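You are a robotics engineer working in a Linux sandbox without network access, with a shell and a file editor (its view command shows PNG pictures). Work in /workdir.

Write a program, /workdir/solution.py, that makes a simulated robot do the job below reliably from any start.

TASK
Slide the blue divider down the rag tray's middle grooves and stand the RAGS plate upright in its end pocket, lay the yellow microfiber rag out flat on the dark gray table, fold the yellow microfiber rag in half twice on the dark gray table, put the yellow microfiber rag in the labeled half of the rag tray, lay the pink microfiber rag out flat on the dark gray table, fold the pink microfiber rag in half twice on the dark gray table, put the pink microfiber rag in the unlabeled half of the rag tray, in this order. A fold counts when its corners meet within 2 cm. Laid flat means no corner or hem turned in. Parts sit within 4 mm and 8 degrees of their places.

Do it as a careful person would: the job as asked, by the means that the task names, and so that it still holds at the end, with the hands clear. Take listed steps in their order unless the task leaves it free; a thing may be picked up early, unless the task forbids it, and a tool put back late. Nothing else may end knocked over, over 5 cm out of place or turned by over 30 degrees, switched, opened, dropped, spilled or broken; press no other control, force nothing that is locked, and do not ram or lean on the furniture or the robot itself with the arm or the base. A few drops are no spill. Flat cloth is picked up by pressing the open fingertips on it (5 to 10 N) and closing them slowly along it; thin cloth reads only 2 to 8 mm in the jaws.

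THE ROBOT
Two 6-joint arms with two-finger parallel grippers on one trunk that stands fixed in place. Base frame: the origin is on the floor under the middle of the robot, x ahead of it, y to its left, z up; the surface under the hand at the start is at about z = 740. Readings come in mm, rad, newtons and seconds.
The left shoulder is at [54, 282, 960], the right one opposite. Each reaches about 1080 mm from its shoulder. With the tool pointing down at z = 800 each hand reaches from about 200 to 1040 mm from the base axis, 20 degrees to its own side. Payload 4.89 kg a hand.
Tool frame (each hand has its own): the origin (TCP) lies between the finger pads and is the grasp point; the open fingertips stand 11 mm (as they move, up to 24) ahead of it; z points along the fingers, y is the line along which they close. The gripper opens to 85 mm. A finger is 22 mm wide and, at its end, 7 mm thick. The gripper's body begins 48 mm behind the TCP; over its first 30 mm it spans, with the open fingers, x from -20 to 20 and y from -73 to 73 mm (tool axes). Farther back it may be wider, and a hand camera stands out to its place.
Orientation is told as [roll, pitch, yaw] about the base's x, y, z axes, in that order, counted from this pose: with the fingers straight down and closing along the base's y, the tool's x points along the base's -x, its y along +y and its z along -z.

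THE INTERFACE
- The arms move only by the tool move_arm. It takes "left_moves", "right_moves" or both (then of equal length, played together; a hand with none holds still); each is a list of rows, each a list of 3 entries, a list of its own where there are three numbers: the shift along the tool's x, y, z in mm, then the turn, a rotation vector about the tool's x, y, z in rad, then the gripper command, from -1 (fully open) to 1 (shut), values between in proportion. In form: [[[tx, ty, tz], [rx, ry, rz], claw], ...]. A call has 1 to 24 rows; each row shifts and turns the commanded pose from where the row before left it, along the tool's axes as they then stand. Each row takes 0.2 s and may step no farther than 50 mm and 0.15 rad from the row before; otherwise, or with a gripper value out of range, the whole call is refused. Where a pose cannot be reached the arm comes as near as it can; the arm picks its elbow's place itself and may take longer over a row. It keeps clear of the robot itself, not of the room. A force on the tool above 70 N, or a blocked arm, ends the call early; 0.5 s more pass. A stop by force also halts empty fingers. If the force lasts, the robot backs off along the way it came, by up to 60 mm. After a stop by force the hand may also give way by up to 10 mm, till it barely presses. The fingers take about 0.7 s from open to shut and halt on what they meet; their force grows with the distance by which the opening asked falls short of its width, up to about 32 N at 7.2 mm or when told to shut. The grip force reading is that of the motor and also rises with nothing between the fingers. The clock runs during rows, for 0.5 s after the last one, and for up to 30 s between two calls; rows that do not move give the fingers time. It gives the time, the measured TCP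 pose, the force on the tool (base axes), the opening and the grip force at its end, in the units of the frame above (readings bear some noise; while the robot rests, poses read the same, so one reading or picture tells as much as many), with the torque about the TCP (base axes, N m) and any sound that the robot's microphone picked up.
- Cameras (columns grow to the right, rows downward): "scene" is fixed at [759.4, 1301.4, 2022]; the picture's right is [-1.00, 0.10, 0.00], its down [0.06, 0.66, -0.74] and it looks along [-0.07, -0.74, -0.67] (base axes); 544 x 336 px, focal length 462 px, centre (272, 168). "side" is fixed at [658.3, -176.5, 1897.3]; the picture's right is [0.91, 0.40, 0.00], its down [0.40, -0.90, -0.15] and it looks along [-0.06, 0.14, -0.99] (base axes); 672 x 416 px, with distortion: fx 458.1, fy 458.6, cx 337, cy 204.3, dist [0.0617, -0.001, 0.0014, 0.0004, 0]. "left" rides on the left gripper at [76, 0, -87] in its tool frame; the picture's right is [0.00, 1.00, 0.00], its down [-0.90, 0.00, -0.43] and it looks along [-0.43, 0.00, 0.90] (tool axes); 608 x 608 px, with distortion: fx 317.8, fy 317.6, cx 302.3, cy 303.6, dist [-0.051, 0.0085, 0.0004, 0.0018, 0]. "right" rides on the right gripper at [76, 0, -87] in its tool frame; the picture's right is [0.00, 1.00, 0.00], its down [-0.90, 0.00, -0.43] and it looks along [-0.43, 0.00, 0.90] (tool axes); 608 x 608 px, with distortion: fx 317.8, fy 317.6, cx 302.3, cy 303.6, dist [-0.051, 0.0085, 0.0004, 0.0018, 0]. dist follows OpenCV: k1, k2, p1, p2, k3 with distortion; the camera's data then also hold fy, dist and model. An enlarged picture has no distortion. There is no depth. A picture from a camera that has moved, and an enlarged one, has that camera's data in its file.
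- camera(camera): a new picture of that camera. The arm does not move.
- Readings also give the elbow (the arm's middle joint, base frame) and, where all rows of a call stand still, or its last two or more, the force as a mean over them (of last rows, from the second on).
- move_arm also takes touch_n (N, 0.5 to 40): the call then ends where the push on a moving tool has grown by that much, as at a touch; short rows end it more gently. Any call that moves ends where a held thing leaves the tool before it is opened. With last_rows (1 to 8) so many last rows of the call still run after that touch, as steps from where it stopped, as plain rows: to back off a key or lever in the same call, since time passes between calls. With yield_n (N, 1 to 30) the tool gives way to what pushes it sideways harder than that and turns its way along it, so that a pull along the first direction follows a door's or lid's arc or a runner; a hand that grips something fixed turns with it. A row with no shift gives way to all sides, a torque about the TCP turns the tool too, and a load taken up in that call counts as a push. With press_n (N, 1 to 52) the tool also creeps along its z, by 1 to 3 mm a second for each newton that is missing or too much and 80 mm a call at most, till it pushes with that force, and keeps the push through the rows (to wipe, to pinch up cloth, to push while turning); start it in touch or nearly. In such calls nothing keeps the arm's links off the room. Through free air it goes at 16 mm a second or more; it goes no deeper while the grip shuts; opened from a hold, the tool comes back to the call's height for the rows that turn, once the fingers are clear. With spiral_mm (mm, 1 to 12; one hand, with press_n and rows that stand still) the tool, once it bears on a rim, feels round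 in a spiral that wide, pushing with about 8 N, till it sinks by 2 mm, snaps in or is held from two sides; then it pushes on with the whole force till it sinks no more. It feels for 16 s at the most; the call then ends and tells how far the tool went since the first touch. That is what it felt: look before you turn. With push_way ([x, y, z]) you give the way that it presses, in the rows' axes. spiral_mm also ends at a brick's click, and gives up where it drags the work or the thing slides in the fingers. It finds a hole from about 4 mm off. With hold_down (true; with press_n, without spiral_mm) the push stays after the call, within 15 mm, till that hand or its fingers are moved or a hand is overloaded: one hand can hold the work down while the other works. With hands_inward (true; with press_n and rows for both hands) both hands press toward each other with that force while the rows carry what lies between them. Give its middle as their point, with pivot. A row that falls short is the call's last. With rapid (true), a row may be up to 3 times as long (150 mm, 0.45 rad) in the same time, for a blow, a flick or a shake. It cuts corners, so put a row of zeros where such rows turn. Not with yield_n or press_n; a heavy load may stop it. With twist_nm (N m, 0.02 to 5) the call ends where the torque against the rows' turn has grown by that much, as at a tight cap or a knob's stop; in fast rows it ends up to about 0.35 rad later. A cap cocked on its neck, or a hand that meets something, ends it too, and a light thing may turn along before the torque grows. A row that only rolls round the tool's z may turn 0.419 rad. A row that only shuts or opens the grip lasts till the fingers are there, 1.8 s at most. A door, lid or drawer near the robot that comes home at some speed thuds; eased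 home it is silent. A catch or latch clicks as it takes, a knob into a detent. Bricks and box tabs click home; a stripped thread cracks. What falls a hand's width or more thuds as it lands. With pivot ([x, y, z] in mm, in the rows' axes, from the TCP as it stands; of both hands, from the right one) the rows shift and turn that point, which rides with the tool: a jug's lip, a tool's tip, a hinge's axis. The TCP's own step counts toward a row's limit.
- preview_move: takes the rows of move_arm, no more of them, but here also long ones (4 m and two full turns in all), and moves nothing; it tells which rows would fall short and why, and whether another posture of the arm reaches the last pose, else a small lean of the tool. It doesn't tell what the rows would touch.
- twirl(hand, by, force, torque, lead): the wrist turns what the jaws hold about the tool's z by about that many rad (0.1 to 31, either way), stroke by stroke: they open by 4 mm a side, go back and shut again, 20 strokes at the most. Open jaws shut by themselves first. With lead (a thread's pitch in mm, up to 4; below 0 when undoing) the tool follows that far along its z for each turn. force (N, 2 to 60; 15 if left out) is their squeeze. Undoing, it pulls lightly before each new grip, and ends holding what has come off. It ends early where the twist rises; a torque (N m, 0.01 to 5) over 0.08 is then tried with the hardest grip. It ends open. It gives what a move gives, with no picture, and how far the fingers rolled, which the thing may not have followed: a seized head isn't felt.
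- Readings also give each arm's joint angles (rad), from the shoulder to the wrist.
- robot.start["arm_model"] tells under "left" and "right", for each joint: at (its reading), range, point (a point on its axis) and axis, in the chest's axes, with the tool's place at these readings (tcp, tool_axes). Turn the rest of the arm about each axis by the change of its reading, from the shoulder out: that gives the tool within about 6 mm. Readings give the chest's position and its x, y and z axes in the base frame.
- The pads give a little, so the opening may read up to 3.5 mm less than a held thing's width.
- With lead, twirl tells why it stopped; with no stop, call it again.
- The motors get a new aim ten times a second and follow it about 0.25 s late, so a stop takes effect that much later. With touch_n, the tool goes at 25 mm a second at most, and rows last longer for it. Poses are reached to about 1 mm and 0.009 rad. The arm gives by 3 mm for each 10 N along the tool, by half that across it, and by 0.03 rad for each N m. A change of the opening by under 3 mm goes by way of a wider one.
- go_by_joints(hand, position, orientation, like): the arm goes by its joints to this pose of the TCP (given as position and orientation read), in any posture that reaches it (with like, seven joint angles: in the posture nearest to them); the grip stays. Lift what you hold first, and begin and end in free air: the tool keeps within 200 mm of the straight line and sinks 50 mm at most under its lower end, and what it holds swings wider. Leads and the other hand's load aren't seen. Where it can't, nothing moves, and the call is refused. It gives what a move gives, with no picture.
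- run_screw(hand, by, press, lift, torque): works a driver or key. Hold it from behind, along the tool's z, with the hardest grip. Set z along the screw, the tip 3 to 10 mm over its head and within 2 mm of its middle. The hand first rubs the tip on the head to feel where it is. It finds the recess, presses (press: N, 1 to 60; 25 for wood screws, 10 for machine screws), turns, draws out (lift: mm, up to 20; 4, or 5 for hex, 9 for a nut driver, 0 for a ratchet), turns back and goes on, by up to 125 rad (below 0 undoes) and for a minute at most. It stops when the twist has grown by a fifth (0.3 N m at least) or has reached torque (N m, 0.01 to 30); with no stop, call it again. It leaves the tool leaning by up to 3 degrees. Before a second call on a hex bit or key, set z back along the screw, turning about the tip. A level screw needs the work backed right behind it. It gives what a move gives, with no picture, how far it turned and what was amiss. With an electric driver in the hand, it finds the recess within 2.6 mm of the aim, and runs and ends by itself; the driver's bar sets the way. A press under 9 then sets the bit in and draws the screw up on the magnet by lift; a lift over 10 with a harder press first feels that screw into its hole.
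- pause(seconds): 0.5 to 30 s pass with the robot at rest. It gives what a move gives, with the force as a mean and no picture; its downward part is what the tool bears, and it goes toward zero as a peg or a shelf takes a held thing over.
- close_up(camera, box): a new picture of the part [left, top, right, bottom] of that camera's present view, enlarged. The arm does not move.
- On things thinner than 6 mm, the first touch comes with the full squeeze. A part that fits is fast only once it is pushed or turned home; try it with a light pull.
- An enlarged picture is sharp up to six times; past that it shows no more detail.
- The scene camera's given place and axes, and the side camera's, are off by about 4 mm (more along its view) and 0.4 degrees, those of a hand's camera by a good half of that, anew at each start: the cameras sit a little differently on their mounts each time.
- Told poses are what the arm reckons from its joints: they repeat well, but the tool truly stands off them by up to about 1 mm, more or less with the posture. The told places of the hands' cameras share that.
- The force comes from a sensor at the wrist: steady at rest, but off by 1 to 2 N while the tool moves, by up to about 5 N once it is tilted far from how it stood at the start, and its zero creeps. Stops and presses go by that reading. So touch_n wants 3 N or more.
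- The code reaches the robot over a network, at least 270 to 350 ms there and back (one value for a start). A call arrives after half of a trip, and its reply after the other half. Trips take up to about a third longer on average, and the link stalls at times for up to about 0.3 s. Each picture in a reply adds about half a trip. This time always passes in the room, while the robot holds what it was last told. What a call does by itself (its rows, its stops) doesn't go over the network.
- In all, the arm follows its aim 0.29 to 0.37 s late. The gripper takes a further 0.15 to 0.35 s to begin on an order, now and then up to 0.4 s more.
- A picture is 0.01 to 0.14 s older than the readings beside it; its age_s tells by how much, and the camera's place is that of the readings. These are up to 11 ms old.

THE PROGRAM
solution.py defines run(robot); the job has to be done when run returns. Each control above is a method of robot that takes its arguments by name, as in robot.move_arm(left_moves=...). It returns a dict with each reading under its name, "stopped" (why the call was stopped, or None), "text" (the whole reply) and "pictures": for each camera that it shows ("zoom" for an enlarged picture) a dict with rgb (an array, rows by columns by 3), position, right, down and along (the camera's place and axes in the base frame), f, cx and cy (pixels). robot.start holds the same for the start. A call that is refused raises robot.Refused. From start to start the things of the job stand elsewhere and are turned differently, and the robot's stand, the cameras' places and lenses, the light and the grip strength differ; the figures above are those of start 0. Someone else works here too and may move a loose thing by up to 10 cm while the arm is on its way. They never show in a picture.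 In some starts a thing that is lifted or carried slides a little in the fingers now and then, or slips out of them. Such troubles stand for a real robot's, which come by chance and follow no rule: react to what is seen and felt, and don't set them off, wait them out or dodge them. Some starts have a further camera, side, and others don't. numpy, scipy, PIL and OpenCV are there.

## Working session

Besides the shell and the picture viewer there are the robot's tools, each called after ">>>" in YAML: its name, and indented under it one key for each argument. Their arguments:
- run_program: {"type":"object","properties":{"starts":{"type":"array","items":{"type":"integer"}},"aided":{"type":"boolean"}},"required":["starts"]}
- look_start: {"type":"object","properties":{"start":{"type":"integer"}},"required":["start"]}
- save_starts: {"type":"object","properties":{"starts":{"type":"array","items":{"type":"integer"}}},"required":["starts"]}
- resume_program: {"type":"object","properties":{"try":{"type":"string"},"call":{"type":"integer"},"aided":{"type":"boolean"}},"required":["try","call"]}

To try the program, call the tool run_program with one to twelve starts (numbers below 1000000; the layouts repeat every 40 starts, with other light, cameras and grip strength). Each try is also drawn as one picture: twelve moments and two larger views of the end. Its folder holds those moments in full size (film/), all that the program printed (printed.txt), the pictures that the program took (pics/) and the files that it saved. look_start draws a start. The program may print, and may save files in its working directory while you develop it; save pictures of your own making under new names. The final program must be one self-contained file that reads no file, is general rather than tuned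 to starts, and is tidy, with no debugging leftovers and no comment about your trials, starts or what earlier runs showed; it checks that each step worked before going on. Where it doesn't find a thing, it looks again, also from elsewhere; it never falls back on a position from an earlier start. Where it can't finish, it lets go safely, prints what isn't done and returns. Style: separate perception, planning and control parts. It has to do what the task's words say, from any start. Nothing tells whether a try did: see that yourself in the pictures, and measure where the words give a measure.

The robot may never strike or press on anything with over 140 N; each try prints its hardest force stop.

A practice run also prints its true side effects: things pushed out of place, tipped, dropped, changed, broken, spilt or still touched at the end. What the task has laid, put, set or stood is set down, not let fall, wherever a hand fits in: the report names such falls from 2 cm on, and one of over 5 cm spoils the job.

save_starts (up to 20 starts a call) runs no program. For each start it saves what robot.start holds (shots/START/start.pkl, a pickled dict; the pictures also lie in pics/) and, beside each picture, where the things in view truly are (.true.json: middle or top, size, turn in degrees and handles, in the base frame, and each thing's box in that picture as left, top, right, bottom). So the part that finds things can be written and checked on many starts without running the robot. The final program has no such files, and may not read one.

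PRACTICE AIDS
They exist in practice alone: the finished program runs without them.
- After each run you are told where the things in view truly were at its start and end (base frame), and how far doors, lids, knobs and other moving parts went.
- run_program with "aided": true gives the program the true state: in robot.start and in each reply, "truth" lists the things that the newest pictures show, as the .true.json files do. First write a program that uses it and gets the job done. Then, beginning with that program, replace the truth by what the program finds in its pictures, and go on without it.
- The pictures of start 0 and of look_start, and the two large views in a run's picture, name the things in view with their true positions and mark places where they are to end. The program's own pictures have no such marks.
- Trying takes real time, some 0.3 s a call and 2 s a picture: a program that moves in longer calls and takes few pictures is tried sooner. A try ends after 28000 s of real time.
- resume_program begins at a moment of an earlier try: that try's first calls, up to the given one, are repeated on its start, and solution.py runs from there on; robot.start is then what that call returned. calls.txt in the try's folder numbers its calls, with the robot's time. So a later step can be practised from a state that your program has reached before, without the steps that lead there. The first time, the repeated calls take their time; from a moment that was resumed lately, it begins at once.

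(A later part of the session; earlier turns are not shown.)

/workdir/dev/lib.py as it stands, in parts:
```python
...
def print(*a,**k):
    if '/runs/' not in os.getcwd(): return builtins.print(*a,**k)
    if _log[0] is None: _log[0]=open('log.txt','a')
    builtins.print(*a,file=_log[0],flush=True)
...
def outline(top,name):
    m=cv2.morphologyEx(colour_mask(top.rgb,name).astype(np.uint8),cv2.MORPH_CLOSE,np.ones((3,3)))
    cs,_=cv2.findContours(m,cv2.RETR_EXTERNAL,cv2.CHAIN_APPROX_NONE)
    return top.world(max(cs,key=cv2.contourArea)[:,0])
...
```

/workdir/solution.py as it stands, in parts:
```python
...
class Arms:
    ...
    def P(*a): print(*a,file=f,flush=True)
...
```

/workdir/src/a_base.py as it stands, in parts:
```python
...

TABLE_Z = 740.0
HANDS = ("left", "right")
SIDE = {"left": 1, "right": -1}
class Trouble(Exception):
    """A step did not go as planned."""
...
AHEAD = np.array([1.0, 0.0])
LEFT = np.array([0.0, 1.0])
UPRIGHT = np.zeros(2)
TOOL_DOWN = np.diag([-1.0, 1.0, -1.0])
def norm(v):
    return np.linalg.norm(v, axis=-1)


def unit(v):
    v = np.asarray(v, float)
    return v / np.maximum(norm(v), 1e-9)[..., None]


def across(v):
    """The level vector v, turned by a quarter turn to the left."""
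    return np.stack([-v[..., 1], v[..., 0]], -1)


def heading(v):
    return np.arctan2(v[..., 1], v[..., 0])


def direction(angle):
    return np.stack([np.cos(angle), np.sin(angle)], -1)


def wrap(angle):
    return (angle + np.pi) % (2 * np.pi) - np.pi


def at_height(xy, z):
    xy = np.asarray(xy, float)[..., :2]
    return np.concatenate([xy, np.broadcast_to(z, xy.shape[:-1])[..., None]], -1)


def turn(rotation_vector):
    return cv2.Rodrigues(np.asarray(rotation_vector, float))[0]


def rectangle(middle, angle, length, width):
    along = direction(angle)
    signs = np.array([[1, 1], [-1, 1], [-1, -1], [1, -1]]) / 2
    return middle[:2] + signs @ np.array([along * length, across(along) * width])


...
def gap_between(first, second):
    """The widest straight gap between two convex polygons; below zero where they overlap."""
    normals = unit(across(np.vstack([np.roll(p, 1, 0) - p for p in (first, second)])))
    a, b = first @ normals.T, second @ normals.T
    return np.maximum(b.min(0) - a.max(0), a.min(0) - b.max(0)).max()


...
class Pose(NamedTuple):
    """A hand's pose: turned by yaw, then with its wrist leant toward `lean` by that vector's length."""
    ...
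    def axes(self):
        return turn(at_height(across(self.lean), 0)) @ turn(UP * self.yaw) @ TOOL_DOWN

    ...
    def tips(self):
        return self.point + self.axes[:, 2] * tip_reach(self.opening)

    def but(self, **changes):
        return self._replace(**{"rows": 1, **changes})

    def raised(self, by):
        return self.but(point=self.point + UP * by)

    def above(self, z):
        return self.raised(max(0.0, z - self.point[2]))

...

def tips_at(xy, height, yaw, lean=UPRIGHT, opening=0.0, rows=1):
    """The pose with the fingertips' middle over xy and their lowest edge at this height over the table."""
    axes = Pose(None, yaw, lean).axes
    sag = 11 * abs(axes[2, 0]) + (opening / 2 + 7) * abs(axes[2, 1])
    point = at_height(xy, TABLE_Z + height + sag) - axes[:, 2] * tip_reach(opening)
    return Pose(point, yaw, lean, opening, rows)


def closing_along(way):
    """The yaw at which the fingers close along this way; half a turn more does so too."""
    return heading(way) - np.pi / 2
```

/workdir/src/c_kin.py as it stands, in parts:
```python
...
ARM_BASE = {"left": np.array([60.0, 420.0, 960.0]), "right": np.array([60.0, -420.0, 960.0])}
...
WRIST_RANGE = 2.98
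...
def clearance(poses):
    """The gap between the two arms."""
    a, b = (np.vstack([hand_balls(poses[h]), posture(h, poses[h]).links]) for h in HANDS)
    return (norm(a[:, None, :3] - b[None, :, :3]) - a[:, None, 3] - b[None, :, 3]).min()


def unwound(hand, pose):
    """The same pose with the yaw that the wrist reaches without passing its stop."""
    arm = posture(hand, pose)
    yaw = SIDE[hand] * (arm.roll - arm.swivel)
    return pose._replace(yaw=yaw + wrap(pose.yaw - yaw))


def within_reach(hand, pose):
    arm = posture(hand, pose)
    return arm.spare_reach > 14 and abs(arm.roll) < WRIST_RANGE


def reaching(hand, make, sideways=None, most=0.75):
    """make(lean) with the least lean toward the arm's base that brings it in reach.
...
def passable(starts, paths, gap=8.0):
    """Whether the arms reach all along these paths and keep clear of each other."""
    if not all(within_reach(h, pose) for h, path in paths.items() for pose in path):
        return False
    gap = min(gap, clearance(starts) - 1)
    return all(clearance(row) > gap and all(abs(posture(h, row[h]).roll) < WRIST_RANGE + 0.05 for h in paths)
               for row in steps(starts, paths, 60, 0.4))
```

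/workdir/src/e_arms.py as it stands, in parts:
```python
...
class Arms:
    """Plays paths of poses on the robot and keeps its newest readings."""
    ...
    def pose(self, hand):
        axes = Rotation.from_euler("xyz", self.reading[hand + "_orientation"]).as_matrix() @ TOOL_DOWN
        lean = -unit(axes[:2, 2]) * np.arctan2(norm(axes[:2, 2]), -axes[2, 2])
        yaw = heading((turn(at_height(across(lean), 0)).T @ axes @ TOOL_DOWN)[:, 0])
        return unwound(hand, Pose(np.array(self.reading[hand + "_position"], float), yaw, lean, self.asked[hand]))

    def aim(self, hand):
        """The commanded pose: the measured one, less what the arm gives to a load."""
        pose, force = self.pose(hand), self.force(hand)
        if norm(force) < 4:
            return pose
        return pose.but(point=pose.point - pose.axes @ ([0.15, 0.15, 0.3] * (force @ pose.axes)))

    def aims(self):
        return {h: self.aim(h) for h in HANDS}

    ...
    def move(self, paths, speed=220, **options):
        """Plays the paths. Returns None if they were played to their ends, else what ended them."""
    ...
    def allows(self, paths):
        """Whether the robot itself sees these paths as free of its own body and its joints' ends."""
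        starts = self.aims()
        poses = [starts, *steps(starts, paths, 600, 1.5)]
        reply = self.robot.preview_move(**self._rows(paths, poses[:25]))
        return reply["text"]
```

```bash
cd /workdir; python3 - <<'E'
s=open('src/a_base.py').read()
s=s.replace('''def tips_at(''','''def yaw_and_lean(axes):
    lean = -unit(axes[:2, 2]) * np.arctan2(norm(axes[:2, 2]), -axes[2, 2])
    return heading((turn(at_height(across(lean), 0)).T @ axes @ TOOL_DOWN)[:, 0]), lean


def tipped(yaw, lean, more):
    """Yaw and lean of a hand that is leant once more."""
    new_yaw, new_lean = yaw_and_lean(turn(at_height(across(more), 0)) @ Pose(None, yaw, lean).axes)
    return yaw + wrap(new_yaw - yaw), new_lean


def tips_at(''')
open('src/a_base.py','w').write(s)
s=open('src/c_kin.py').read()
s=s.replace("""    return arm.spare_reach > 14 and abs(arm.roll) < WRIST_RANGE
""","""    cramped = norm(arm.links[1, :2] - ARM_BASE[hand][:2]) < 195 and arm.links[1, 2] < 1200
    return arm.spare_reach > 14 and abs(arm.roll) < WRIST_RANGE and not cramped
""")
s+='''

def untwisted(hand, path):
    """Whether the wrist can follow the path's yaws without a turn the long way round."""
    return np.ptp([unwound(hand, pose).yaw - pose.yaw for pose in path]) < 0.1
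'''
open('src/c_kin.py','w').write(s)
s=open('src/e_arms.py').read()
a=s.index("        lean = -unit(axes"); b=s.index("    def aim(")
s=s[:a]+'''        point = np.array(self.reading[hand + "_position"], float)
        return unwound(hand, Pose(point, *yaw_and_lean(axes), self.asked[hand]))

'''+s[b:]
s=s.replace('''        return reply["text"]''','''        return "fall short" not in reply["text"]''')
s=s.replace('''            if why:
''','''            dev.moved(self, paths, len(part) - 1, why, options)  #dev
            if why:
''')
s+='''
    def look(self, camera, box=None):
        if box is None:
            return Picture(self.robot.camera(camera=camera)["pictures"][camera])
        return Picture(self.robot.close_up(camera=camera, box=[int(round(b)) for b in box])["pictures"]["zoom"])
'''
open('src/e_arms.py','w').write(s)
E
cat > src/b1_pictures.py <<'E'


# ---------------------------------------------------------------- perception: pictures

class Picture:
    """A picture with its camera's model."""

    def __init__(self, data):
        self.rgb = np.ascontiguousarray(data["rgb"])
        self.eye = np.array(data["position"], float)
        self.axes = unit([data["right"], data["down"], data["along"]])
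        self.focal = np.array([data["f"], data.get("fy", data["f"])], float)
        self.centre = np.array([data["cx"], data["cy"]], float)
        self.dist = np.array(data.get("dist", np.zeros(5)), float)
        self.size = np.array(self.rgb.shape[1::-1])

    def _distorted(self, flat):
        k1, k2, p1, p2, k3 = self.dist
        x, y = flat[..., 0], flat[..., 1]
        r = np.minimum(x * x + y * y, 3)
        gain = 1 + r * (k1 + r * (k2 + r * k3))
        return np.stack([x * gain + 2 * p1 * x * y + p2 * (r + 2 * x * x),
                         y * gain + p1 * (r + 2 * y * y) + 2 * p2 * x * y], -1)

    def pixels(self, points):
        seen = (np.asarray(points, float) - self.eye) @ self.axes.T
        return self.centre + self.focal * self._distorted(seen[..., :2] / np.maximum(seen[..., 2:], 1e-3))

    def rays(self, pixels):
        flat = wanted = (np.asarray(pixels, float) - self.centre) / self.focal
        for _ in range(6):
            flat = flat + wanted - self._distorted(flat)
        return at_height(flat, 1.0) @ self.axes

    def on_level(self, pixels, z):
        rays = self.rays(pixels)
        return self.eye[:2] + rays[..., :2] * ((z - self.eye[2]) / rays[..., 2:])

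    def colours(self, points, image=None):
        pixels = self.pixels(points).astype(np.float32)
        return cv2.remap(self.rgb if image is None else image, pixels[..., 0], pixels[..., 1], cv2.INTER_LINEAR)

    def box_round(self, points):
        pixels = self.pixels(points)
        half = min(np.ptp(pixels, axis=0).max(), self.size.min()) / 2
        middle = np.clip((pixels.min(0) + pixels.max(0)) / 2, half, self.size - half)
        return [*(middle - half), *(middle + half)]


class TopView:
    """A picture redrawn as a map of one level, with +x up and +y to the left."""

    def __init__(self, picture, middle, half, z=TABLE_Z + 2, grain=1.0):
        self.middle, self.grain = np.array(middle[:2], float), grain
        self.half = np.ceil(np.broadcast_to(half, 2) / grain)
        rows, columns = np.mgrid[:2 * self.half[0], :2 * self.half[1]]
        self.points = self.world(np.stack([columns, rows], -1))
        self.rgb = picture.colours(at_height(self.points, z))

    def world(self, pixels):
        return self.middle - (np.asarray(pixels, float)[..., ::-1] - self.half) * self.grain

    def pixel(self, points):
        return (self.half - (np.asarray(points, float)[..., :2] - self.middle) / self.grain)[..., ::-1]


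def colour_mask(rgb, colour):
    r, g, b = np.moveaxis(cv2.GaussianBlur(rgb, (0, 0), 0.7).astype(np.float32) + 4, -1, 0)
    if colour == "yellow":
        return (b < 0.56 * g) & (g > 0.78 * r) & (g < 1.2 * r) & (g > 30)
    return (g < 0.78 * r) & (b > 1.02 * g) & (r > 40)


def largest_outline(mask):
    closed = cv2.morphologyEx(mask.astype(np.uint8), cv2.MORPH_CLOSE, np.ones((3, 3)))
    contours, _ = cv2.findContours(closed, cv2.RETR_EXTERNAL, cv2.CHAIN_APPROX_NONE)
    return max(contours, key=cv2.contourArea)[:, 0] if contours else None
E
cat > src/b2_rags.py <<'E'


# ---------------------------------------------------------------- perception: rags

RAG_SIDE = 294.0


class RagView:
    """A rag as a hand's camera sees it from above."""

    def __init__(self, picture, colour, middle):
        self.picture, self.colour = picture, colour
        self.top = TopView(picture, middle, 330)
        pixels = largest_outline(colour_mask(self.top.rgb, colour))
        if pixels is None or cv2.contourArea(pixels) < 4000:
            raise Trouble(f"the {colour} rag is not in view")
        self.outline = self.top.world(pixels)
        self.area = cv2.contourArea(pixels)
        self.middle = (self.outline.min(0) + self.outline.max(0)) / 2

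    def frame(self):
        """Where the outline's four sides meet: near right, far right, far left, near left."""
        corners = cv2.boxPoints(cv2.minAreaRect(self.outline.astype(np.float32))).astype(float)
        for _ in range(2):
            lines = []
            for a, b in zip(np.roll(corners, 1, 0), corners):
                along = unit(b - a)
                share = (self.outline - a) @ along / norm(b - a)
                near = (abs(share - 0.5) < 0.35) & (abs((self.outline - a) @ across(along)) < 40)
                points = self.outline[near] if near.sum() > 20 else np.array([a, b])
                dx, dy, x, y = cv2.fitLine(points.astype(np.float32), cv2.DIST_L1, 0, 0.01, 0.01).ravel()
                lines.append([-dy, dx, dy * x - dx * y])
            meets = np.cross(lines, np.roll(lines, -1, 0))
            if abs(meets[:, 2]).min() > 0.5:
                corners = meets[:, :2] / meets[:, 2:]
        corners = corners[np.argsort(heading(corners - corners.mean(0)))]
        return np.roll(corners, -np.argmin(corners @ [1, 1]), 0)

    def missing(self, corners):
        """How far the outline stays from each of these corners."""
        return norm(self.outline - corners[:, None]).min(1)
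E
cat > src/d1_cloth_plan.py <<'E'


# ---------------------------------------------------------------- planning: cloth

class Pinch(NamedTuple):
    """Open fingertips set down round `start` and shut along the table to meet at `end`."""
    start: np.ndarray
    end: np.ndarray
    yaw: float
    lean: np.ndarray
    opening: float

    def pose(self, height, shut=False, rows=1):
        xy, opening = (self.end, 0.0) if shut else (self.start, self.opening)
        return tips_at(xy, height, self.yaw, self.lean, opening, rows)


def plan_pinch(hand, start, end, yaw, opening, splay=0.0):
    """A pinch that leans, across its closing line only, by splay and as far as the reach asks."""
    sideways = direction(yaw)
    pose = reaching(hand, lambda more: tips_at(start, 70, yaw, sideways * splay + more, opening), sideways)
    return Pinch(start, end, yaw, pose.lean, opening)


def edge_pinch(hand, point, inward, yaw, opening=50.0, splay=0.0):
    """The inner finger stays on the cloth while the outer one sweeps the edge toward it."""
    return plan_pinch(hand, point + inward * (opening / 2 - 3), point + inward * (opening - 3), yaw, opening, splay)


def held_at(hand, xy, height, yaw, lean=UPRIGHT, opening=0.0, rows=1):
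    return reaching(hand, lambda more: tips_at(xy, height, yaw, lean + more, opening, rows))


class Spread(NamedTuple):
    pinches: dict
    hang_yaws: dict
    lay_yaws: dict
    face_down: dict


def plan_spread(starts, corners, spot):
    """Pinches for two corners (hand: point, inward), and the yaws at which they hang and lie untwisted."""
    line = corners["left"][0] - corners["right"][0]
    swing = wrap(np.pi / 2 - heading(line))
    options = {h: [] for h in HANDS}
    for hand, (point, inward) in corners.items():
        face_down = inward @ across(line) < 0
        hanging = np.array([1.0 if face_down else -1.0, -SIDE[hand]])
        twist = swing + wrap(heading(hanging) - heading(inward) - swing)
        for yaw in wrap(closing_along(inward) + np.array([0, np.pi])):
            outward = np.sign(direction(yaw) @ line) * SIDE[hand]
            yaws = yaw + twist, yaw + twist + face_down * SIDE[hand] * np.pi / 2
            for splay in (0.0, 0.25, 0.5):
                pinch = edge_pinch(hand, point, inward, yaw, splay=splay * outward)
                path = [pinch.pose(5), pinch.pose(70, True), *(
                    held_at(hand, spot + [x, SIDE[hand] * 120], height, y)
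                    for x, height, y in ((-130, 320, yaws[0]), (-215, 230, yaws[0]), (130, 6, yaws[1])))]
                if untwisted(hand, path) and all(within_reach(hand, pose) for pose in path):
                    cost = norm(pinch.lean) + 0.1 * (direction(yaws[1])[1] * SIDE[hand] > 0)
                    options[hand].append((cost, pinch, *yaws, face_down))
    for pair in sorted(itertools.product(*options.values()), key=lambda p: p[0][0] + p[1][0]):
        plan = Spread(*(dict(zip(HANDS, column)) for column in list(zip(*pair))[1:]))
        down = {h: [p.pose(5), p.pose(5, True), p.pose(80, True)] for h, p in plan.pinches.items()}
        hang = {h: down[h] + [hang_pose(h, plan, spot, 90)] for h in HANDS}
        first = {h: unwound(h, down[h][0]) for h in HANDS}
        if clearance(first) > 12 and passable(first, hang):
            return plan
    return None


def hang_pose(hand, plan, spot, half_span, rows=1):
    return held_at(hand, spot + [-130, SIDE[hand] * half_span], 320, plan.hang_yaws[hand], rows=rows)


def lay_path(hand, plan, spot, front, half_span):
    """Lowers the hanging rag before the table and draws it over the edge, which smooths it."""
    y = spot[1] + SIDE[hand] * half_span
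    end = spot[0] + np.clip(half_span, 100, 140)
    hang, lay = plan.hang_yaws[hand], plan.lay_yaws[hand]
    return [held_at(hand, [x, y], height, yaw) for x, height, yaw in (
        (front - 40, 305, hang), (front - 40, 225, hang), (front + 100, 115, hang),
        (end - 80, 35, lay), (end, 6, lay))]


def iron_path(hand, corner, inward, start, yaw):
    """One finger pins the rag while the other, held a little higher, wipes outward over the corner."""
    lean = plan_pinch(hand, corner, corner, yaw, 20).lean

    def pose(opening, height, rows=1):
        slant = tipped(yaw, lean, inward * 1.5 / (opening + 7))
        return tips_at(corner + inward * (start + 20 - opening / 2), height, *slant, opening, rows)

    widest = min(84, start + 26)
    return ([pose(20, 60), pose(20, 6)],
            [pose(20, 6, 3), *(pose(w, 6, 2) for w in np.linspace(20, widest, 5)[1:]), pose(widest, 6)],
            [pose(widest, 50)])


class Fold(NamedTuple):
    pinches: dict
    lift: dict
    lay: dict
    release: dict


def plan_fold(middle, line, half_span, opening, splay, front, y):
    """Both hands pinch up the middle line, let the halves hang and draw them onto the table."""
    fold = Fold({}, {}, {}, {})
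    swing = wrap(np.pi / 2 - heading(line))
    hang = RAG_SIDE / 2 - opening / 2
    end = front + 40 + hang
    for hand in HANDS:
        outward = line * SIDE[hand]
        point = middle + outward * half_span
        pinch = fold.pinches[hand] = plan_pinch(hand, point, point, heading(-outward), opening, -splay)
        yaw = pinch.yaw + swing
        lean = LEFT * (pinch.lean @ line)
        side = y + SIDE[hand] * (half_span + 1.5)

        def pose(x, height, forward=0.0, opening=0.0, rows=1):
            return held_at(hand, [x, side], height, *tipped(yaw, lean, AHEAD * forward), opening, rows)

        fold.lift[hand] = [pinch.pose(hang + 35, True), pose(front + 40, hang + 35)]
        if dev.var % 2 == 0:  #dev
            fold.lay[hand] = [pose(front - 25, hang + 30), pose(front - 25, hang - 35), pose(front + 45, 0.6 * hang),
                              pose(end - 60, 45, 0.6), pose(end - 25, 18, 0.6), pose(end, 8, 0.6)]
        else:  #dev
            fold.lay[hand] = [pose(front - 35, hang + 22), pose(front + 50, hang - 15), pose(end - 60, 52, 0.6), pose(end - 25, 20, 0.6), pose(end, 8, 0.6)]  #dev
        fold.release[hand] = [pose(end + 4, 8, 0.6, 22, 3), pose(end + 35, 20, 0.6, 22), pose(end + 40, 70, 0.3, 22)]
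    return fold
E
cat > src/f1_cloth_ctl.py <<'E'


# ---------------------------------------------------------------- control: cloth

def both(paths, pick):
    return {h: pick(path) for h, path in paths.items()}


class ClothWork:
    """The hands' work on a rag."""

    def __init__(self, arms, scene):
        self.arms, self.scene = arms, scene

    def view(self, colour, middle):
        arms = self.arms
        arms.go({"left": held_at("left", middle + [5, 0], 290, 0.0, opening=85),
                 "right": held_at("right", [min(middle[0] - 50, 600), middle[1] - 350], 270, 0.0, opening=85)})
        return RagView(arms.look("left", [100, 0, 505, 405]), colour, middle)

    def pinch(self, pinches, force=9):
        arms = self.arms
        arms.go(both(pinches, lambda p: p.pose(70)))
        arms.must(both(pinches, lambda p: [p.pose(6)]))
        arms.must(both(pinches, lambda p: [p.pose(6, rows=2), p.pose(6, True, 5 if norm(p.end - p.start) > 5 else 3)]),
                  press_n=force)

    def spread(self, plan, spot):
        arms = self.arms
        self.pinch(plan.pinches)
        arms.must({h: [p.pose(80, True), hang_pose(h, plan, spot, 90)] for h, p in plan.pinches.items()})
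        arms.move({h: [hang_pose(h, plan, spot, 160, rows=12)] for h in HANDS}, touch_n=4)
        half_span = (arms.pose("left").tips[1] - arms.pose("right").tips[1]) / 2 - 4
        dev.note('span', 2 * half_span, plan.face_down)  #dev
        paths = {h: lay_path(h, plan, spot, self.scene.front, half_span) for h in HANDS}
        arms.must(paths, speed=180)
        away = {}
        for hand, path in paths.items():
            last, outward = path[-1], unit([1, SIDE[hand]])
            away[hand] = [tips_at(last.tips[:2] + outward * by, height, last.yaw, last.lean, 24, rows)
                          for by, height, rows in ((12, 6, 3), (12, 6, 1), (26, 30, 1), (26, 70, 1))]
        arms.move(away)

    def iron(self, corners):
        paths = {h: iron_path(h, *job) for h, job in corners.items()}
        self.arms.go(both(paths, lambda p: p[0][0]))
        self.arms.must(both(paths, lambda p: p[0][1:]))
        self.arms.move(both(paths, lambda p: p[1]), press_n=7)
        self.arms.rise(paths, 50)

    def fold(self, plan, force):
        self.pinch(plan.pinches, force)
        self.arms.must(plan.lift, speed=150)
        dev.snap(self.arms, 'hang')  #dev
        self.arms.must(plan.lay, speed=110)
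        self.arms.move(plan.release)
E
cat >> src/e_arms.py <<'E'

    def must(self, paths, **options):
        why = self.move(paths, **options)
        if why:
            raise Trouble(why)

    def rise(self, hands, by):
        """Lifts empty hands off what they touch."""
        goals = {h: [self.aim(h).raised(by)] for h in hands}
        if "left the tool" in (self.move(goals) or ""):
            self.move(goals)

    def go(self, goals):
        """Takes empty hands to their goals through free air."""
        starts = self.aims()
        for paths in ways_through_air(starts, goals):
            if passable(starts, paths):
                return self.must(paths, speed=420)
        raise Trouble("no clear way for the arms")
E
cat >> src/c_kin.py <<'E'


TRAVEL_Z = 860.0


def rest_pose(hand):
    return Pose(np.array([480.0, SIDE[hand] * 430.0, 1000.0]))


def ways_through_air(starts, goals):
    """Paths to the goals, the shortest first: straight, with the hands drawn apart to turn, by way of rest."""
    goals = {h: goals.get(h, starts[h].above(TRAVEL_Z)) for h in HANDS}
    rise = {h: starts[h].above(min(TRAVEL_Z, max(goals[h].point[2], TRAVEL_Z - 30))) for h in HANDS}
    over = {h: goals[h].above(TRAVEL_Z - 30) for h in HANDS}
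    yield {h: [rise[h], over[h], goals[h]] for h in HANDS}

    def apart(poses, by):
        way = unit(poses["left"].point[:2] - poses["right"].point[:2])
        return {h: reaching(h, lambda more, h=h: poses[h].above(TRAVEL_Z).but(
            point=poses[h].above(TRAVEL_Z).point + at_height(way * SIDE[h] * by, 0), lean=poses[h].lean + more))
            for h in HANDS}

    for by in (50, 110):
        first, second = apart(rise, by), apart(over, by)
        yield {h: [rise[h], first[h], second[h], over[h], goals[h]] for h in HANDS}
    first, second = apart(rise, 40), apart(over, 40)
    yield {h: [rise[h], first[h], rest_pose(h).but(opening=goals[h].opening), second[h], goals[h]] for h in HANDS}
E
cat > dev/devlog.py <<'E'
import os,re,time,pickle,cv2,sys,numpy as np
n=int(re.search(r'start(\d+)',os.getcwd()).group(1)) if 'start' in os.getcwd() else 0
var=n//40; truth={}; _f=[None]; count=[0]; robot=None
np.set_printoptions(precision=1,suppress=True,linewidth=200)
def note(*a):
    if _f[0] is None: _f[0]=open('log.txt','a') if 'runs' in os.getcwd() else sys.stdout
    print(*a,file=_f[0],flush=True)
def moved(arms,paths,rows,why,options):
    r=arms.reading; f=sys._getframe(2)
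    while f.f_code.co_name in('move','must','go','rise'): f=f.f_back
    ex=[l for l in r['text'].split('\n') if not re.match(r'(left_|right_|chest|clock|left joints|right joints|stops so far|hardest press)',l)]
    note(f"[{r['clock']:.1f} #{robot.calls}] {f.f_code.co_name}:{f.f_lineno} n={rows}",*options,*[f"{h[0]} {np.round(r[h+'_position']).astype(int).tolist()} F{r[h+'_ft_force']} w{r[h+'_gripper_width']}" for h in paths],*[e[:170] for e in ex])
class Spy:
    def __init__(s,r):
        global robot
        s.r=r; s.start=r.start; s.Refused=r.Refused; s.calls=0; robot=s; truth.update({t['name']:t for t in r.start.get('truth',[])})
    def __getattr__(s,k):
        def call(**kw):
            s.calls+=1; out=getattr(s.r,k)(**kw); truth.update({t['name']:t for t in out.get('truth',[])})
            if out.get('pictures'): s.pic=list(out['pictures'].values())[0]
            return out
        return call
def keep(name,colour=None):
    count[0]+=1; nm=f'{count[0]:02d}_{name}'
    pickle.dump((robot.pic,dict(truth)),open(nm+'.pkl','wb')); cv2.imwrite(nm+'.jpg',robot.pic['rgb'][...,::-1])
    t=truth.get(f'{colour} microfiber rag')
    if t:
        oc=np.array(t['own_corners']); d=np.linalg.norm(oc[:,None]-oc[None],axis=-1)
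        note('TOP',n,nm,t['lies_open'],int(t['top_z']),str(oc.astype(int).tolist()).replace(' ',''),'sides',[int(d[i,i-1]) for i in range(4)],'max',int(d.max()))
    else: note('TOP',n,nm)
def snap(arms,name,colour='yellow',hands=('left','right')):
    import __main__
    p=np.mean([arms.pose(h).point for h in hands],0); P=type(arms.look.__func__.__globals__['Picture'](robot.start['pictures']['scene']))
    sc=P(robot.start['pictures']['scene']); arms.look('scene',sc.box_round([p+d for d in([0,0,30],[0,0,-170],[120,0,0],[-120,0,0],[0,140,-80],[0,-140,-80])])); keep(name,colour)
def layout(): return {t['name']:t for t in pickle.load(open(f'/workdir/shots/{n%40}/truth.pkl','rb'))}
E
cat > build.py <<'E'
import sys,glob,re
final='final' in sys.argv; tail=[a for a in sys.argv[1:] if a.endswith('.py')]
files=sorted(glob.glob('/workdir/src/[a-f]*.py'))+(tail or sorted(glob.glob('/workdir/src/g*.py')))
s=''.join(open(f).read() for f in files)
if final: s=''.join(l for l in s.splitlines(True) if not l.rstrip().endswith('#dev'))
else: s=s.replace('\nTABLE_Z = ',"import sys; sys.path.insert(0,'/workdir/dev'); import devlog as dev\nTABLE_Z = ",1)
open('/workdir/solution.py','w').write(s); compile(s,'solution.py','exec'); print(len(s.splitlines()),'lines')
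E
cat > dev/t_fold.py <<'E'

Y='yellow microfiber rag'
class TrueScene:
    def __init__(s):
        T=s.T=dev.layout(); tab=np.array(T['dark gray table']['top']); s.front=tab[0]-289; s.back=s.front+578; s.left=tab[1]+605; s.right=tab[1]-605
        dv=T['tray divider']; s.holder=rectangle((np.array(dv['centre'])+T['label plate']['centre'])/2,np.radians(dv['yaw']),210,75)
        s.tray=rectangle(np.array(T['rag tray']['centre']),np.radians(T['rag tray']['yaw']),196,393)
    def free_y(s,depth,width):
        return next(y for y in np.arange(0,600,10) if min(gap_between(rectangle(np.array([s.front+depth/2,y]),0,depth,width),o) for o in(s.holder,s.tray))>10)
def prefix(robot):
    A=Arms(dev.Spy(robot)); S=TrueScene(); W=ClothWork(A,S); spot=np.array([S.front+180,S.free_y(370,360)])
    def look(name,c=spot):
        v=W.view('yellow',c); dev.keep(name,'yellow'); return v
    return A,S,W,spot,look
def flatten(A,S,W,spot,look):
    c=np.array(S.T['pink microfiber rag']['centre'][:2],float); p=plan_pinch('left',c,c,0.,60); W.pinch({'left':p},8); q=np.array([S.back-115,S.left-130])
    A.move({'left':[p.pose(200,True),held_at('left',q,200,0.),held_at('left',q,40,0.),held_at('left',q,38,0.,opening=70,rows=3),held_at('left',q,140,0.,opening=70)]})
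    v=look('a',np.array(S.T[Y]['centre'][:2])); oc=np.array(dev.truth[Y]['own_corners']); o=v.outline; g={}
    for h,k in(('left',3),('right',2)):
        q=oc[k,:2]; i=np.argmin(norm(o-q)); g[h]=(q,unit(sum(unit(o[(i+k*25)%len(o)]-o[(i+k*4)%len(o)]) for k in(1,-1))))
    W.spread(plan_spread(A.aims(),g,spot),spot)
    for k in range(2):
        v=look('p'); q=v.frame(); m=q.mean(0)
        W.spread(plan_spread(A.aims(),{h:(v.outline[np.argmin(norm(v.outline-q[i]))],unit(m-q[i])) for h,i in(('left',3),('right',0))},spot),spot)
        v=look('q'); q=v.frame(); m=q.mean(0); d=v.missing(q); dev.note('miss',d)
        for l,r in((3,0),(2,1)):
            jobs={}
            for h,i in(('left',l),('right',r)):
                dn=unit(m-q[i]); y=closing_along(dn); y0=-SIDE[h]*np.pi/2
                if d[i]>5: jobs[h]=(q[i],dn,np.clip(2*d[i]+12,36,58),y0+wrap(2*(y-y0))/2)
            if jobs: W.iron(jobs)
def folds(A,S,W,spot,look):
    v=look('flat'); q=v.frame(); dev.note('miss',v.missing(q)); y=S.free_y(230,340)
    W.fold(plan_fold(q.mean(0),unit(q[2]+q[3]-q[0]-q[1]),118,50,0.,S.front,y),9); c=np.array([S.front+130,y])
    v=look('fold1',c); q=v.frame(); dev.note('frame',norm(q-np.roll(q,1,0)),v.missing(q))
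    line=unit(q[1]+q[2]-q[0]-q[3]); y=S.free_y(230,260)
    for sg in(1,-1):
        f=plan_fold(q.mean(0),line*sg,50,56,.27,S.front,y); path={h:[f.pinches[h].pose(5)]+f.lift[h]+f.lay[h] for h in HANDS}
        ok=all(untwisted(h,path[h]) for h in HANDS),passable({h:unwound(h,path[h][0]) for h in HANDS},path); dev.note('fold2',sg,ok,clearance({h:path[h][0] for h in HANDS}))
        if all(ok): break
    W.fold(f,12); c=np.array([S.front+130,y])
    v=look('fold2',c); q=v.frame(); dev.note('frame',norm(q-np.roll(q,1,0)),v.missing(q)); return v
def carry(A,S,W,v,w=46):
    q=v.frame(); e=(q[1]+q[2])/2; dn=unit(q.mean(0)-e); h='right'; T=S.T
    c=np.array(T['labeled half of the rag tray']['top'][:2]); ty=np.radians(T['rag tray']['yaw'])
    u=max([direction(ty+k*np.pi/2) for k in range(4)],key=lambda u:u@unit([1,-1])); rot=wrap(heading(u)-heading(-dn))
    p=edge_pinch(h,e,dn,closing_along(-dn)+np.pi,w); A.go({'left':rest_pose('left')}); W.pinch({h:p},10); L=147-w+3
    A.move({h:[tips_at(p.end+dn*L*(1-np.cos(a)),6+L*np.sin(a),p.yaw,p.lean) for a in(.4,.8,1.2,1.57)]+[tips_at(p.end+dn*L,L+90,p.yaw,p.lean)]},speed=100)
    dev.snap(A,'carry',hands=[h]); yaw=p.yaw+rot; e=c+u*(73-w+3); f=lambda k,z,ln=0,o=0,r=1:held_at(h,e-u*k,z+3,yaw,u*ln,o,r)
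    A.move({h:[f(L+8,L+90),f(L+8,L+14)]},speed=160)
    A.move({h:[f(L-20,L-3),f(.55*L,.72*L,.2),f(.22*L,.38*L,.25),f(0,10,.25)]},speed=90)
    A.move({h:[f(-6,10,.25,26,3),f(-6,10,.25,26),f(-22,28,.1,26),f(-22,100,0,26)]})
    A.go({h:held_at(h,c+[5,0],250,0.,opening=85)}); A.look(h,[150,50,450,350]); dev.keep('tray','yellow')
def run(robot):
    A,S,W,spot,look=a=prefix(robot)
    try:
        flatten(*a); carry(A,S,W,folds(*a))
    except Trouble as e: dev.note('TROUBLE',e)
E
python3 build.py dev/t_fold.py
cat > dev/fake.py <<'E'
"kinematic stand-in for the robot, to shake out coding slips"
import numpy as np,pickle
from scipy.spatial.transform import Rotation as Rot
R0=np.diag([-1.,1,-1])
class Fake:
    Refused=RuntimeError
    def __init__(s,n,pics):
        s.start=pickle.load(open(f'/workdir/shots/{n}/start.pkl','rb')); s.r=dict(s.start); s.pics=pics
    def move_arm(s,**kw):
        r=s.r=dict(s.r,text='',stopped=None,pictures={})
        for h in('left','right'):
            rows=kw.get(h+'_moves')
            if not rows: continue
            assert len(rows)<=24
            p=np.array(r[h+'_position']); R=Rot.from_euler('xyz',r[h+'_orientation']).as_matrix()@R0; k=3 if kw.get('rapid') else 1
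            for t,w,c in rows:
                assert np.linalg.norm(t)<=50*k and np.linalg.norm(w)<=.15*k,(t,w)
                p=p+R@t; R=R@Rot.from_rotvec(w).as_matrix()
            r[h+'_position']=p.tolist(); r[h+'_orientation']=Rot.from_matrix(R@R0).as_euler('xyz').tolist(); r[h+'_gripper_width']=round(max(3,42.5*(1-c)),1)
        r['clock']+=.2*len(rows or kw.get('left_moves'))+.85
        return r
    def close_up(s,camera,box): return s.pics(camera)
    def preview_move(s,**kw): return {'text':'every row is in reach'}
E
mkdir -p tmp; cd tmp; python3 - <<'E' 2>&1 | cut -c1-170 | tail -42
import sys,runpy,pickle; sys.path.insert(0,'/workdir/dev')
from fake import Fake
import devlog
seq=iter('a d e e f f g h'.split())
def pics(cam):
    k=next(seq,'h') if cam=='left' else 'h'
    return {'pictures':{'zoom':pickle.load(open(f'/workdir/runs/009_start82/{k}.pkl','rb'))},'truth':list(devlog.layout().values())}
devlog.n=2
runpy.run_path('/workdir/solution.py')['run'](Fake(2,pics))
E
```

```text
722 lines
span 312.0 {'left': np.True_, 'right': np.True_}
[96.1 #42] spread:644 n=24 l [678, 186, 790] F[0.0, 0.0, 0.0] w3 r [678, -126, 790] F[0.0, 0.0, 0.0] w3 
[97.3 #43] spread:644 n=2 l [731, 186, 770] F[0.0, 0.0, 0.0] w3 r [731, -126, 770] F[0.0, 0.0, 0.0] w3 
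[99.4 #44] spread:650 n=6 l [749, 204, 834] F[0.0, 0.0, 0.0] w24.0 r [749, -144, 834] F[0.0, 0.0, 0.0] w24.0 
[101.4 #45] view:625 n=6 l [596, 30, 1041] F[0.0, 0.0, 0.0] w85.0 r [541, -320, 1021] F[0.0, 0.0, 0.0] w85.0 
TOP 2 05_q 0.3 802 [[536,416,741],[493,324,741],[516,176,741],[589,387,742]] sides [60, 101, 149, 223] max 240
miss [1.4 0.4 4.6 4.3]
[102.9 #47] view:625 n=3 l [596, 30, 1041] F[0.0, 0.0, 0.0] w85.0 r [541, -320, 1021] F[0.0, 0.0, 0.0] w85.0 
TOP 2 06_flat 0.3 802 [[536,416,741],[493,324,741],[516,176,741],[589,387,742]] sides [60, 101, 149, 223] max 240
miss [1.4 0.4 4.6 4.3]
[105.1 #49] pinch:631 n=7 l [607, 184, 831] F[0.0, 0.0, 0.0] w50.0 r [621, -52, 831] F[0.0, 0.0, 0.0] w50.0 
[106.4 #50] pinch:632 n=2 l [607, 184, 767] F[0.0, 0.0, 0.0] w50.0 r [621, -52, 767] F[0.0, 0.0, 0.0] w50.0 
[108.2 #51] pinch:633 n=5 press_n l [607, 184, 770] F[0.0, 0.0, 0.0] w3 r [621, -52, 770] F[0.0, 0.0, 0.0] w3 
[111.7 #52] fold:661 n=13 l [451, 120, 921] F[0.0, 0.0, 0.0] w3 r [451, -120, 921] F[0.0, 0.0, 0.0] w3 
TOP 2 07_hang 0.3 802 [[536,416,741],[493,324,741],[516,176,741],[589,387,742]] sides [60, 101, 149, 223] max 240
[116.5 #54] fold:663 n=20 l [587, 120, 772] F[0.0, 0.0, 0.0] w3 r [587, -120, 772] F[0.0, 0.0, 0.0] w3 
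[118.8 #55] fold:664 n=7 l [620, 120, 838] F[0.0, 0.0, 0.0] w22.0 r [620, -120, 838] F[0.0, 0.0, 0.0] w22.0 
[121.0 #56] view:625 n=7 l [546, 0, 1041] F[0.0, 0.0, 0.0] w85.0 r [491, -350, 1021] F[0.0, 0.0, 0.0] w85.0 
TOP 2 08_fold1 0.3 802 [[536,416,741],[493,324,741],[516,176,741],[589,387,742]] sides [60, 101, 149, 223] max 240
frame [297.  145.5 298.7 147.7] [ 0.4 10.5  1.5  0.6]
fold2 1 (True, True) 30.383889821389886
[124.3 #58] pinch:631 n=12 l [646, 66, 832] F[0.0, 0.0, 0.0] w56.0 r [535, 62, 832] F[0.0, 0.0, 0.0] w56.0 
[125.5 #59] pinch:632 n=2 l [646, 66, 768] F[0.0, 0.0, 0.0] w56.0 r [535, 62, 768] F[0.0, 0.0, 0.0] w56.0 
[127.4 #60] pinch:633 n=5 press_n l [647, 66, 772] F[0.0, 0.0, 0.0] w3 r [534, 62, 772] F[0.0, 0.0, 0.0] w3 
[131.6 #61] fold:661 n=17 l [451, 58, 920] F[0.0, 0.0, 0.0] w3 r [451, -58, 920] F[0.0, 0.0, 0.0] w3 
TOP 2 09_hang 0.3 802 [[536,416,741],[493,324,741],[516,176,741],[589,387,742]] sides [60, 101, 149, 223] max 240
[136.5 #63] fold:663 n=20 l [583, 58, 774] F[0.0, 0.0, 0.0] w3 r [583, -58, 774] F[0.0, 0.0, 0.0] w3 
[138.7 #64] fold:664 n=7 l [617, 58, 840] F[0.0, 0.0, 0.0] w22.0 r [617, -58, 840] F[0.0, 0.0, 0.0] w22.0 
[141.0 #65] view:625 n=7 l [546, 0, 1041] F[0.0, 0.0, 0.0] w85.0 r [491, -350, 1021] F[0.0, 0.0, 0.0] w85.0 
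TOP 2 10_fold2 0.3 802 [[536,416,741],[493,324,741],[516,176,741],[589,387,742]] sides [60, 101, 149, 223] max 240
frame [148.4 149.2 164.1 150. ] [ 1.   5.5 18.1  2.3]
[143.4 #67] carry:711 n=8 l [480, 430, 1000] F[0.0, 0.0, 0.0] w85.0 r [491, -350, 1021] F[0.0, 0.0, 0.0] w85.0 
[145.9 #68] pinch:631 n=8 l [480, 430, 1000] F[0.0, 0.0, 0.0] w85.0 r [645, 76, 832] F[0.0, 0.0, 0.0] w46.0 
[147.1 #69] pinch:632 n=2 r [645, 76, 768] F[0.0, 0.0, 0.0] w46.0 
[149.4 #70] pinch:633 n=7 press_n r [623, 73, 770] F[0.0, 0.0, 0.0] w3 
[153.4 #71] carry:712 n=16 r [519, 61, 958] F[0.0, 0.0, 0.0] w3 
TOP 2 11_carry 0.3 802 [[536,416,741],[493,324,741],[516,176,741],[589,387,742]] sides [60, 101, 149, 223] max 240
[158.1 #73] carry:714 n=19 r [596, -417, 885] F[0.0, 0.0, 0.0] w3 
[161.1 #74] carry:715 n=11 r [695, -482, 778] F[0.0, 0.0, 0.0] w3 
[163.6 #75] carry:716 n=8 r [709, -490, 867] F[0.0, 0.0, 0.0] w26.0 
[165.6 #76] carry:717 n=6 l [480, 430, 1000] F[0.0, 0.0, 0.0] w85.0 r [670, -462, 1001] F[0.0, 0.0, 0.0] w85.0 
TOP 2 12_tray 0.3 802 [[536,416,741],[493,324,741],[516,176,741],[589,387,742]] sides [60, 101, 149, 223] max 240
```

```bash
cd /workdir && ls && wc -l src/* dev/* solution.py && cat src/a_base.py
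```

```text
build.py
dev
mont.py
pics
runs
shots
solution.py
src
start0
summ.py
tmp
v
    140 src/a_base.py
     77 src/b1_pictures.py
     41 src/b2_rags.py
    133 src/c_kin.py
    130 src/d1_cloth_plan.py
     87 src/e_arms.py
     56 src/f1_cloth_ctl.py
      0 dev/__pycache__
     35 dev/devlog.py
    136 dev/exp.py
     23 dev/fake.py
    136 dev/lib.py
      4 dev/t1.py
     58 dev/t_fold.py
    722 solution.py
   1778 totalwc: dev/__pycache__: Is a directory
```

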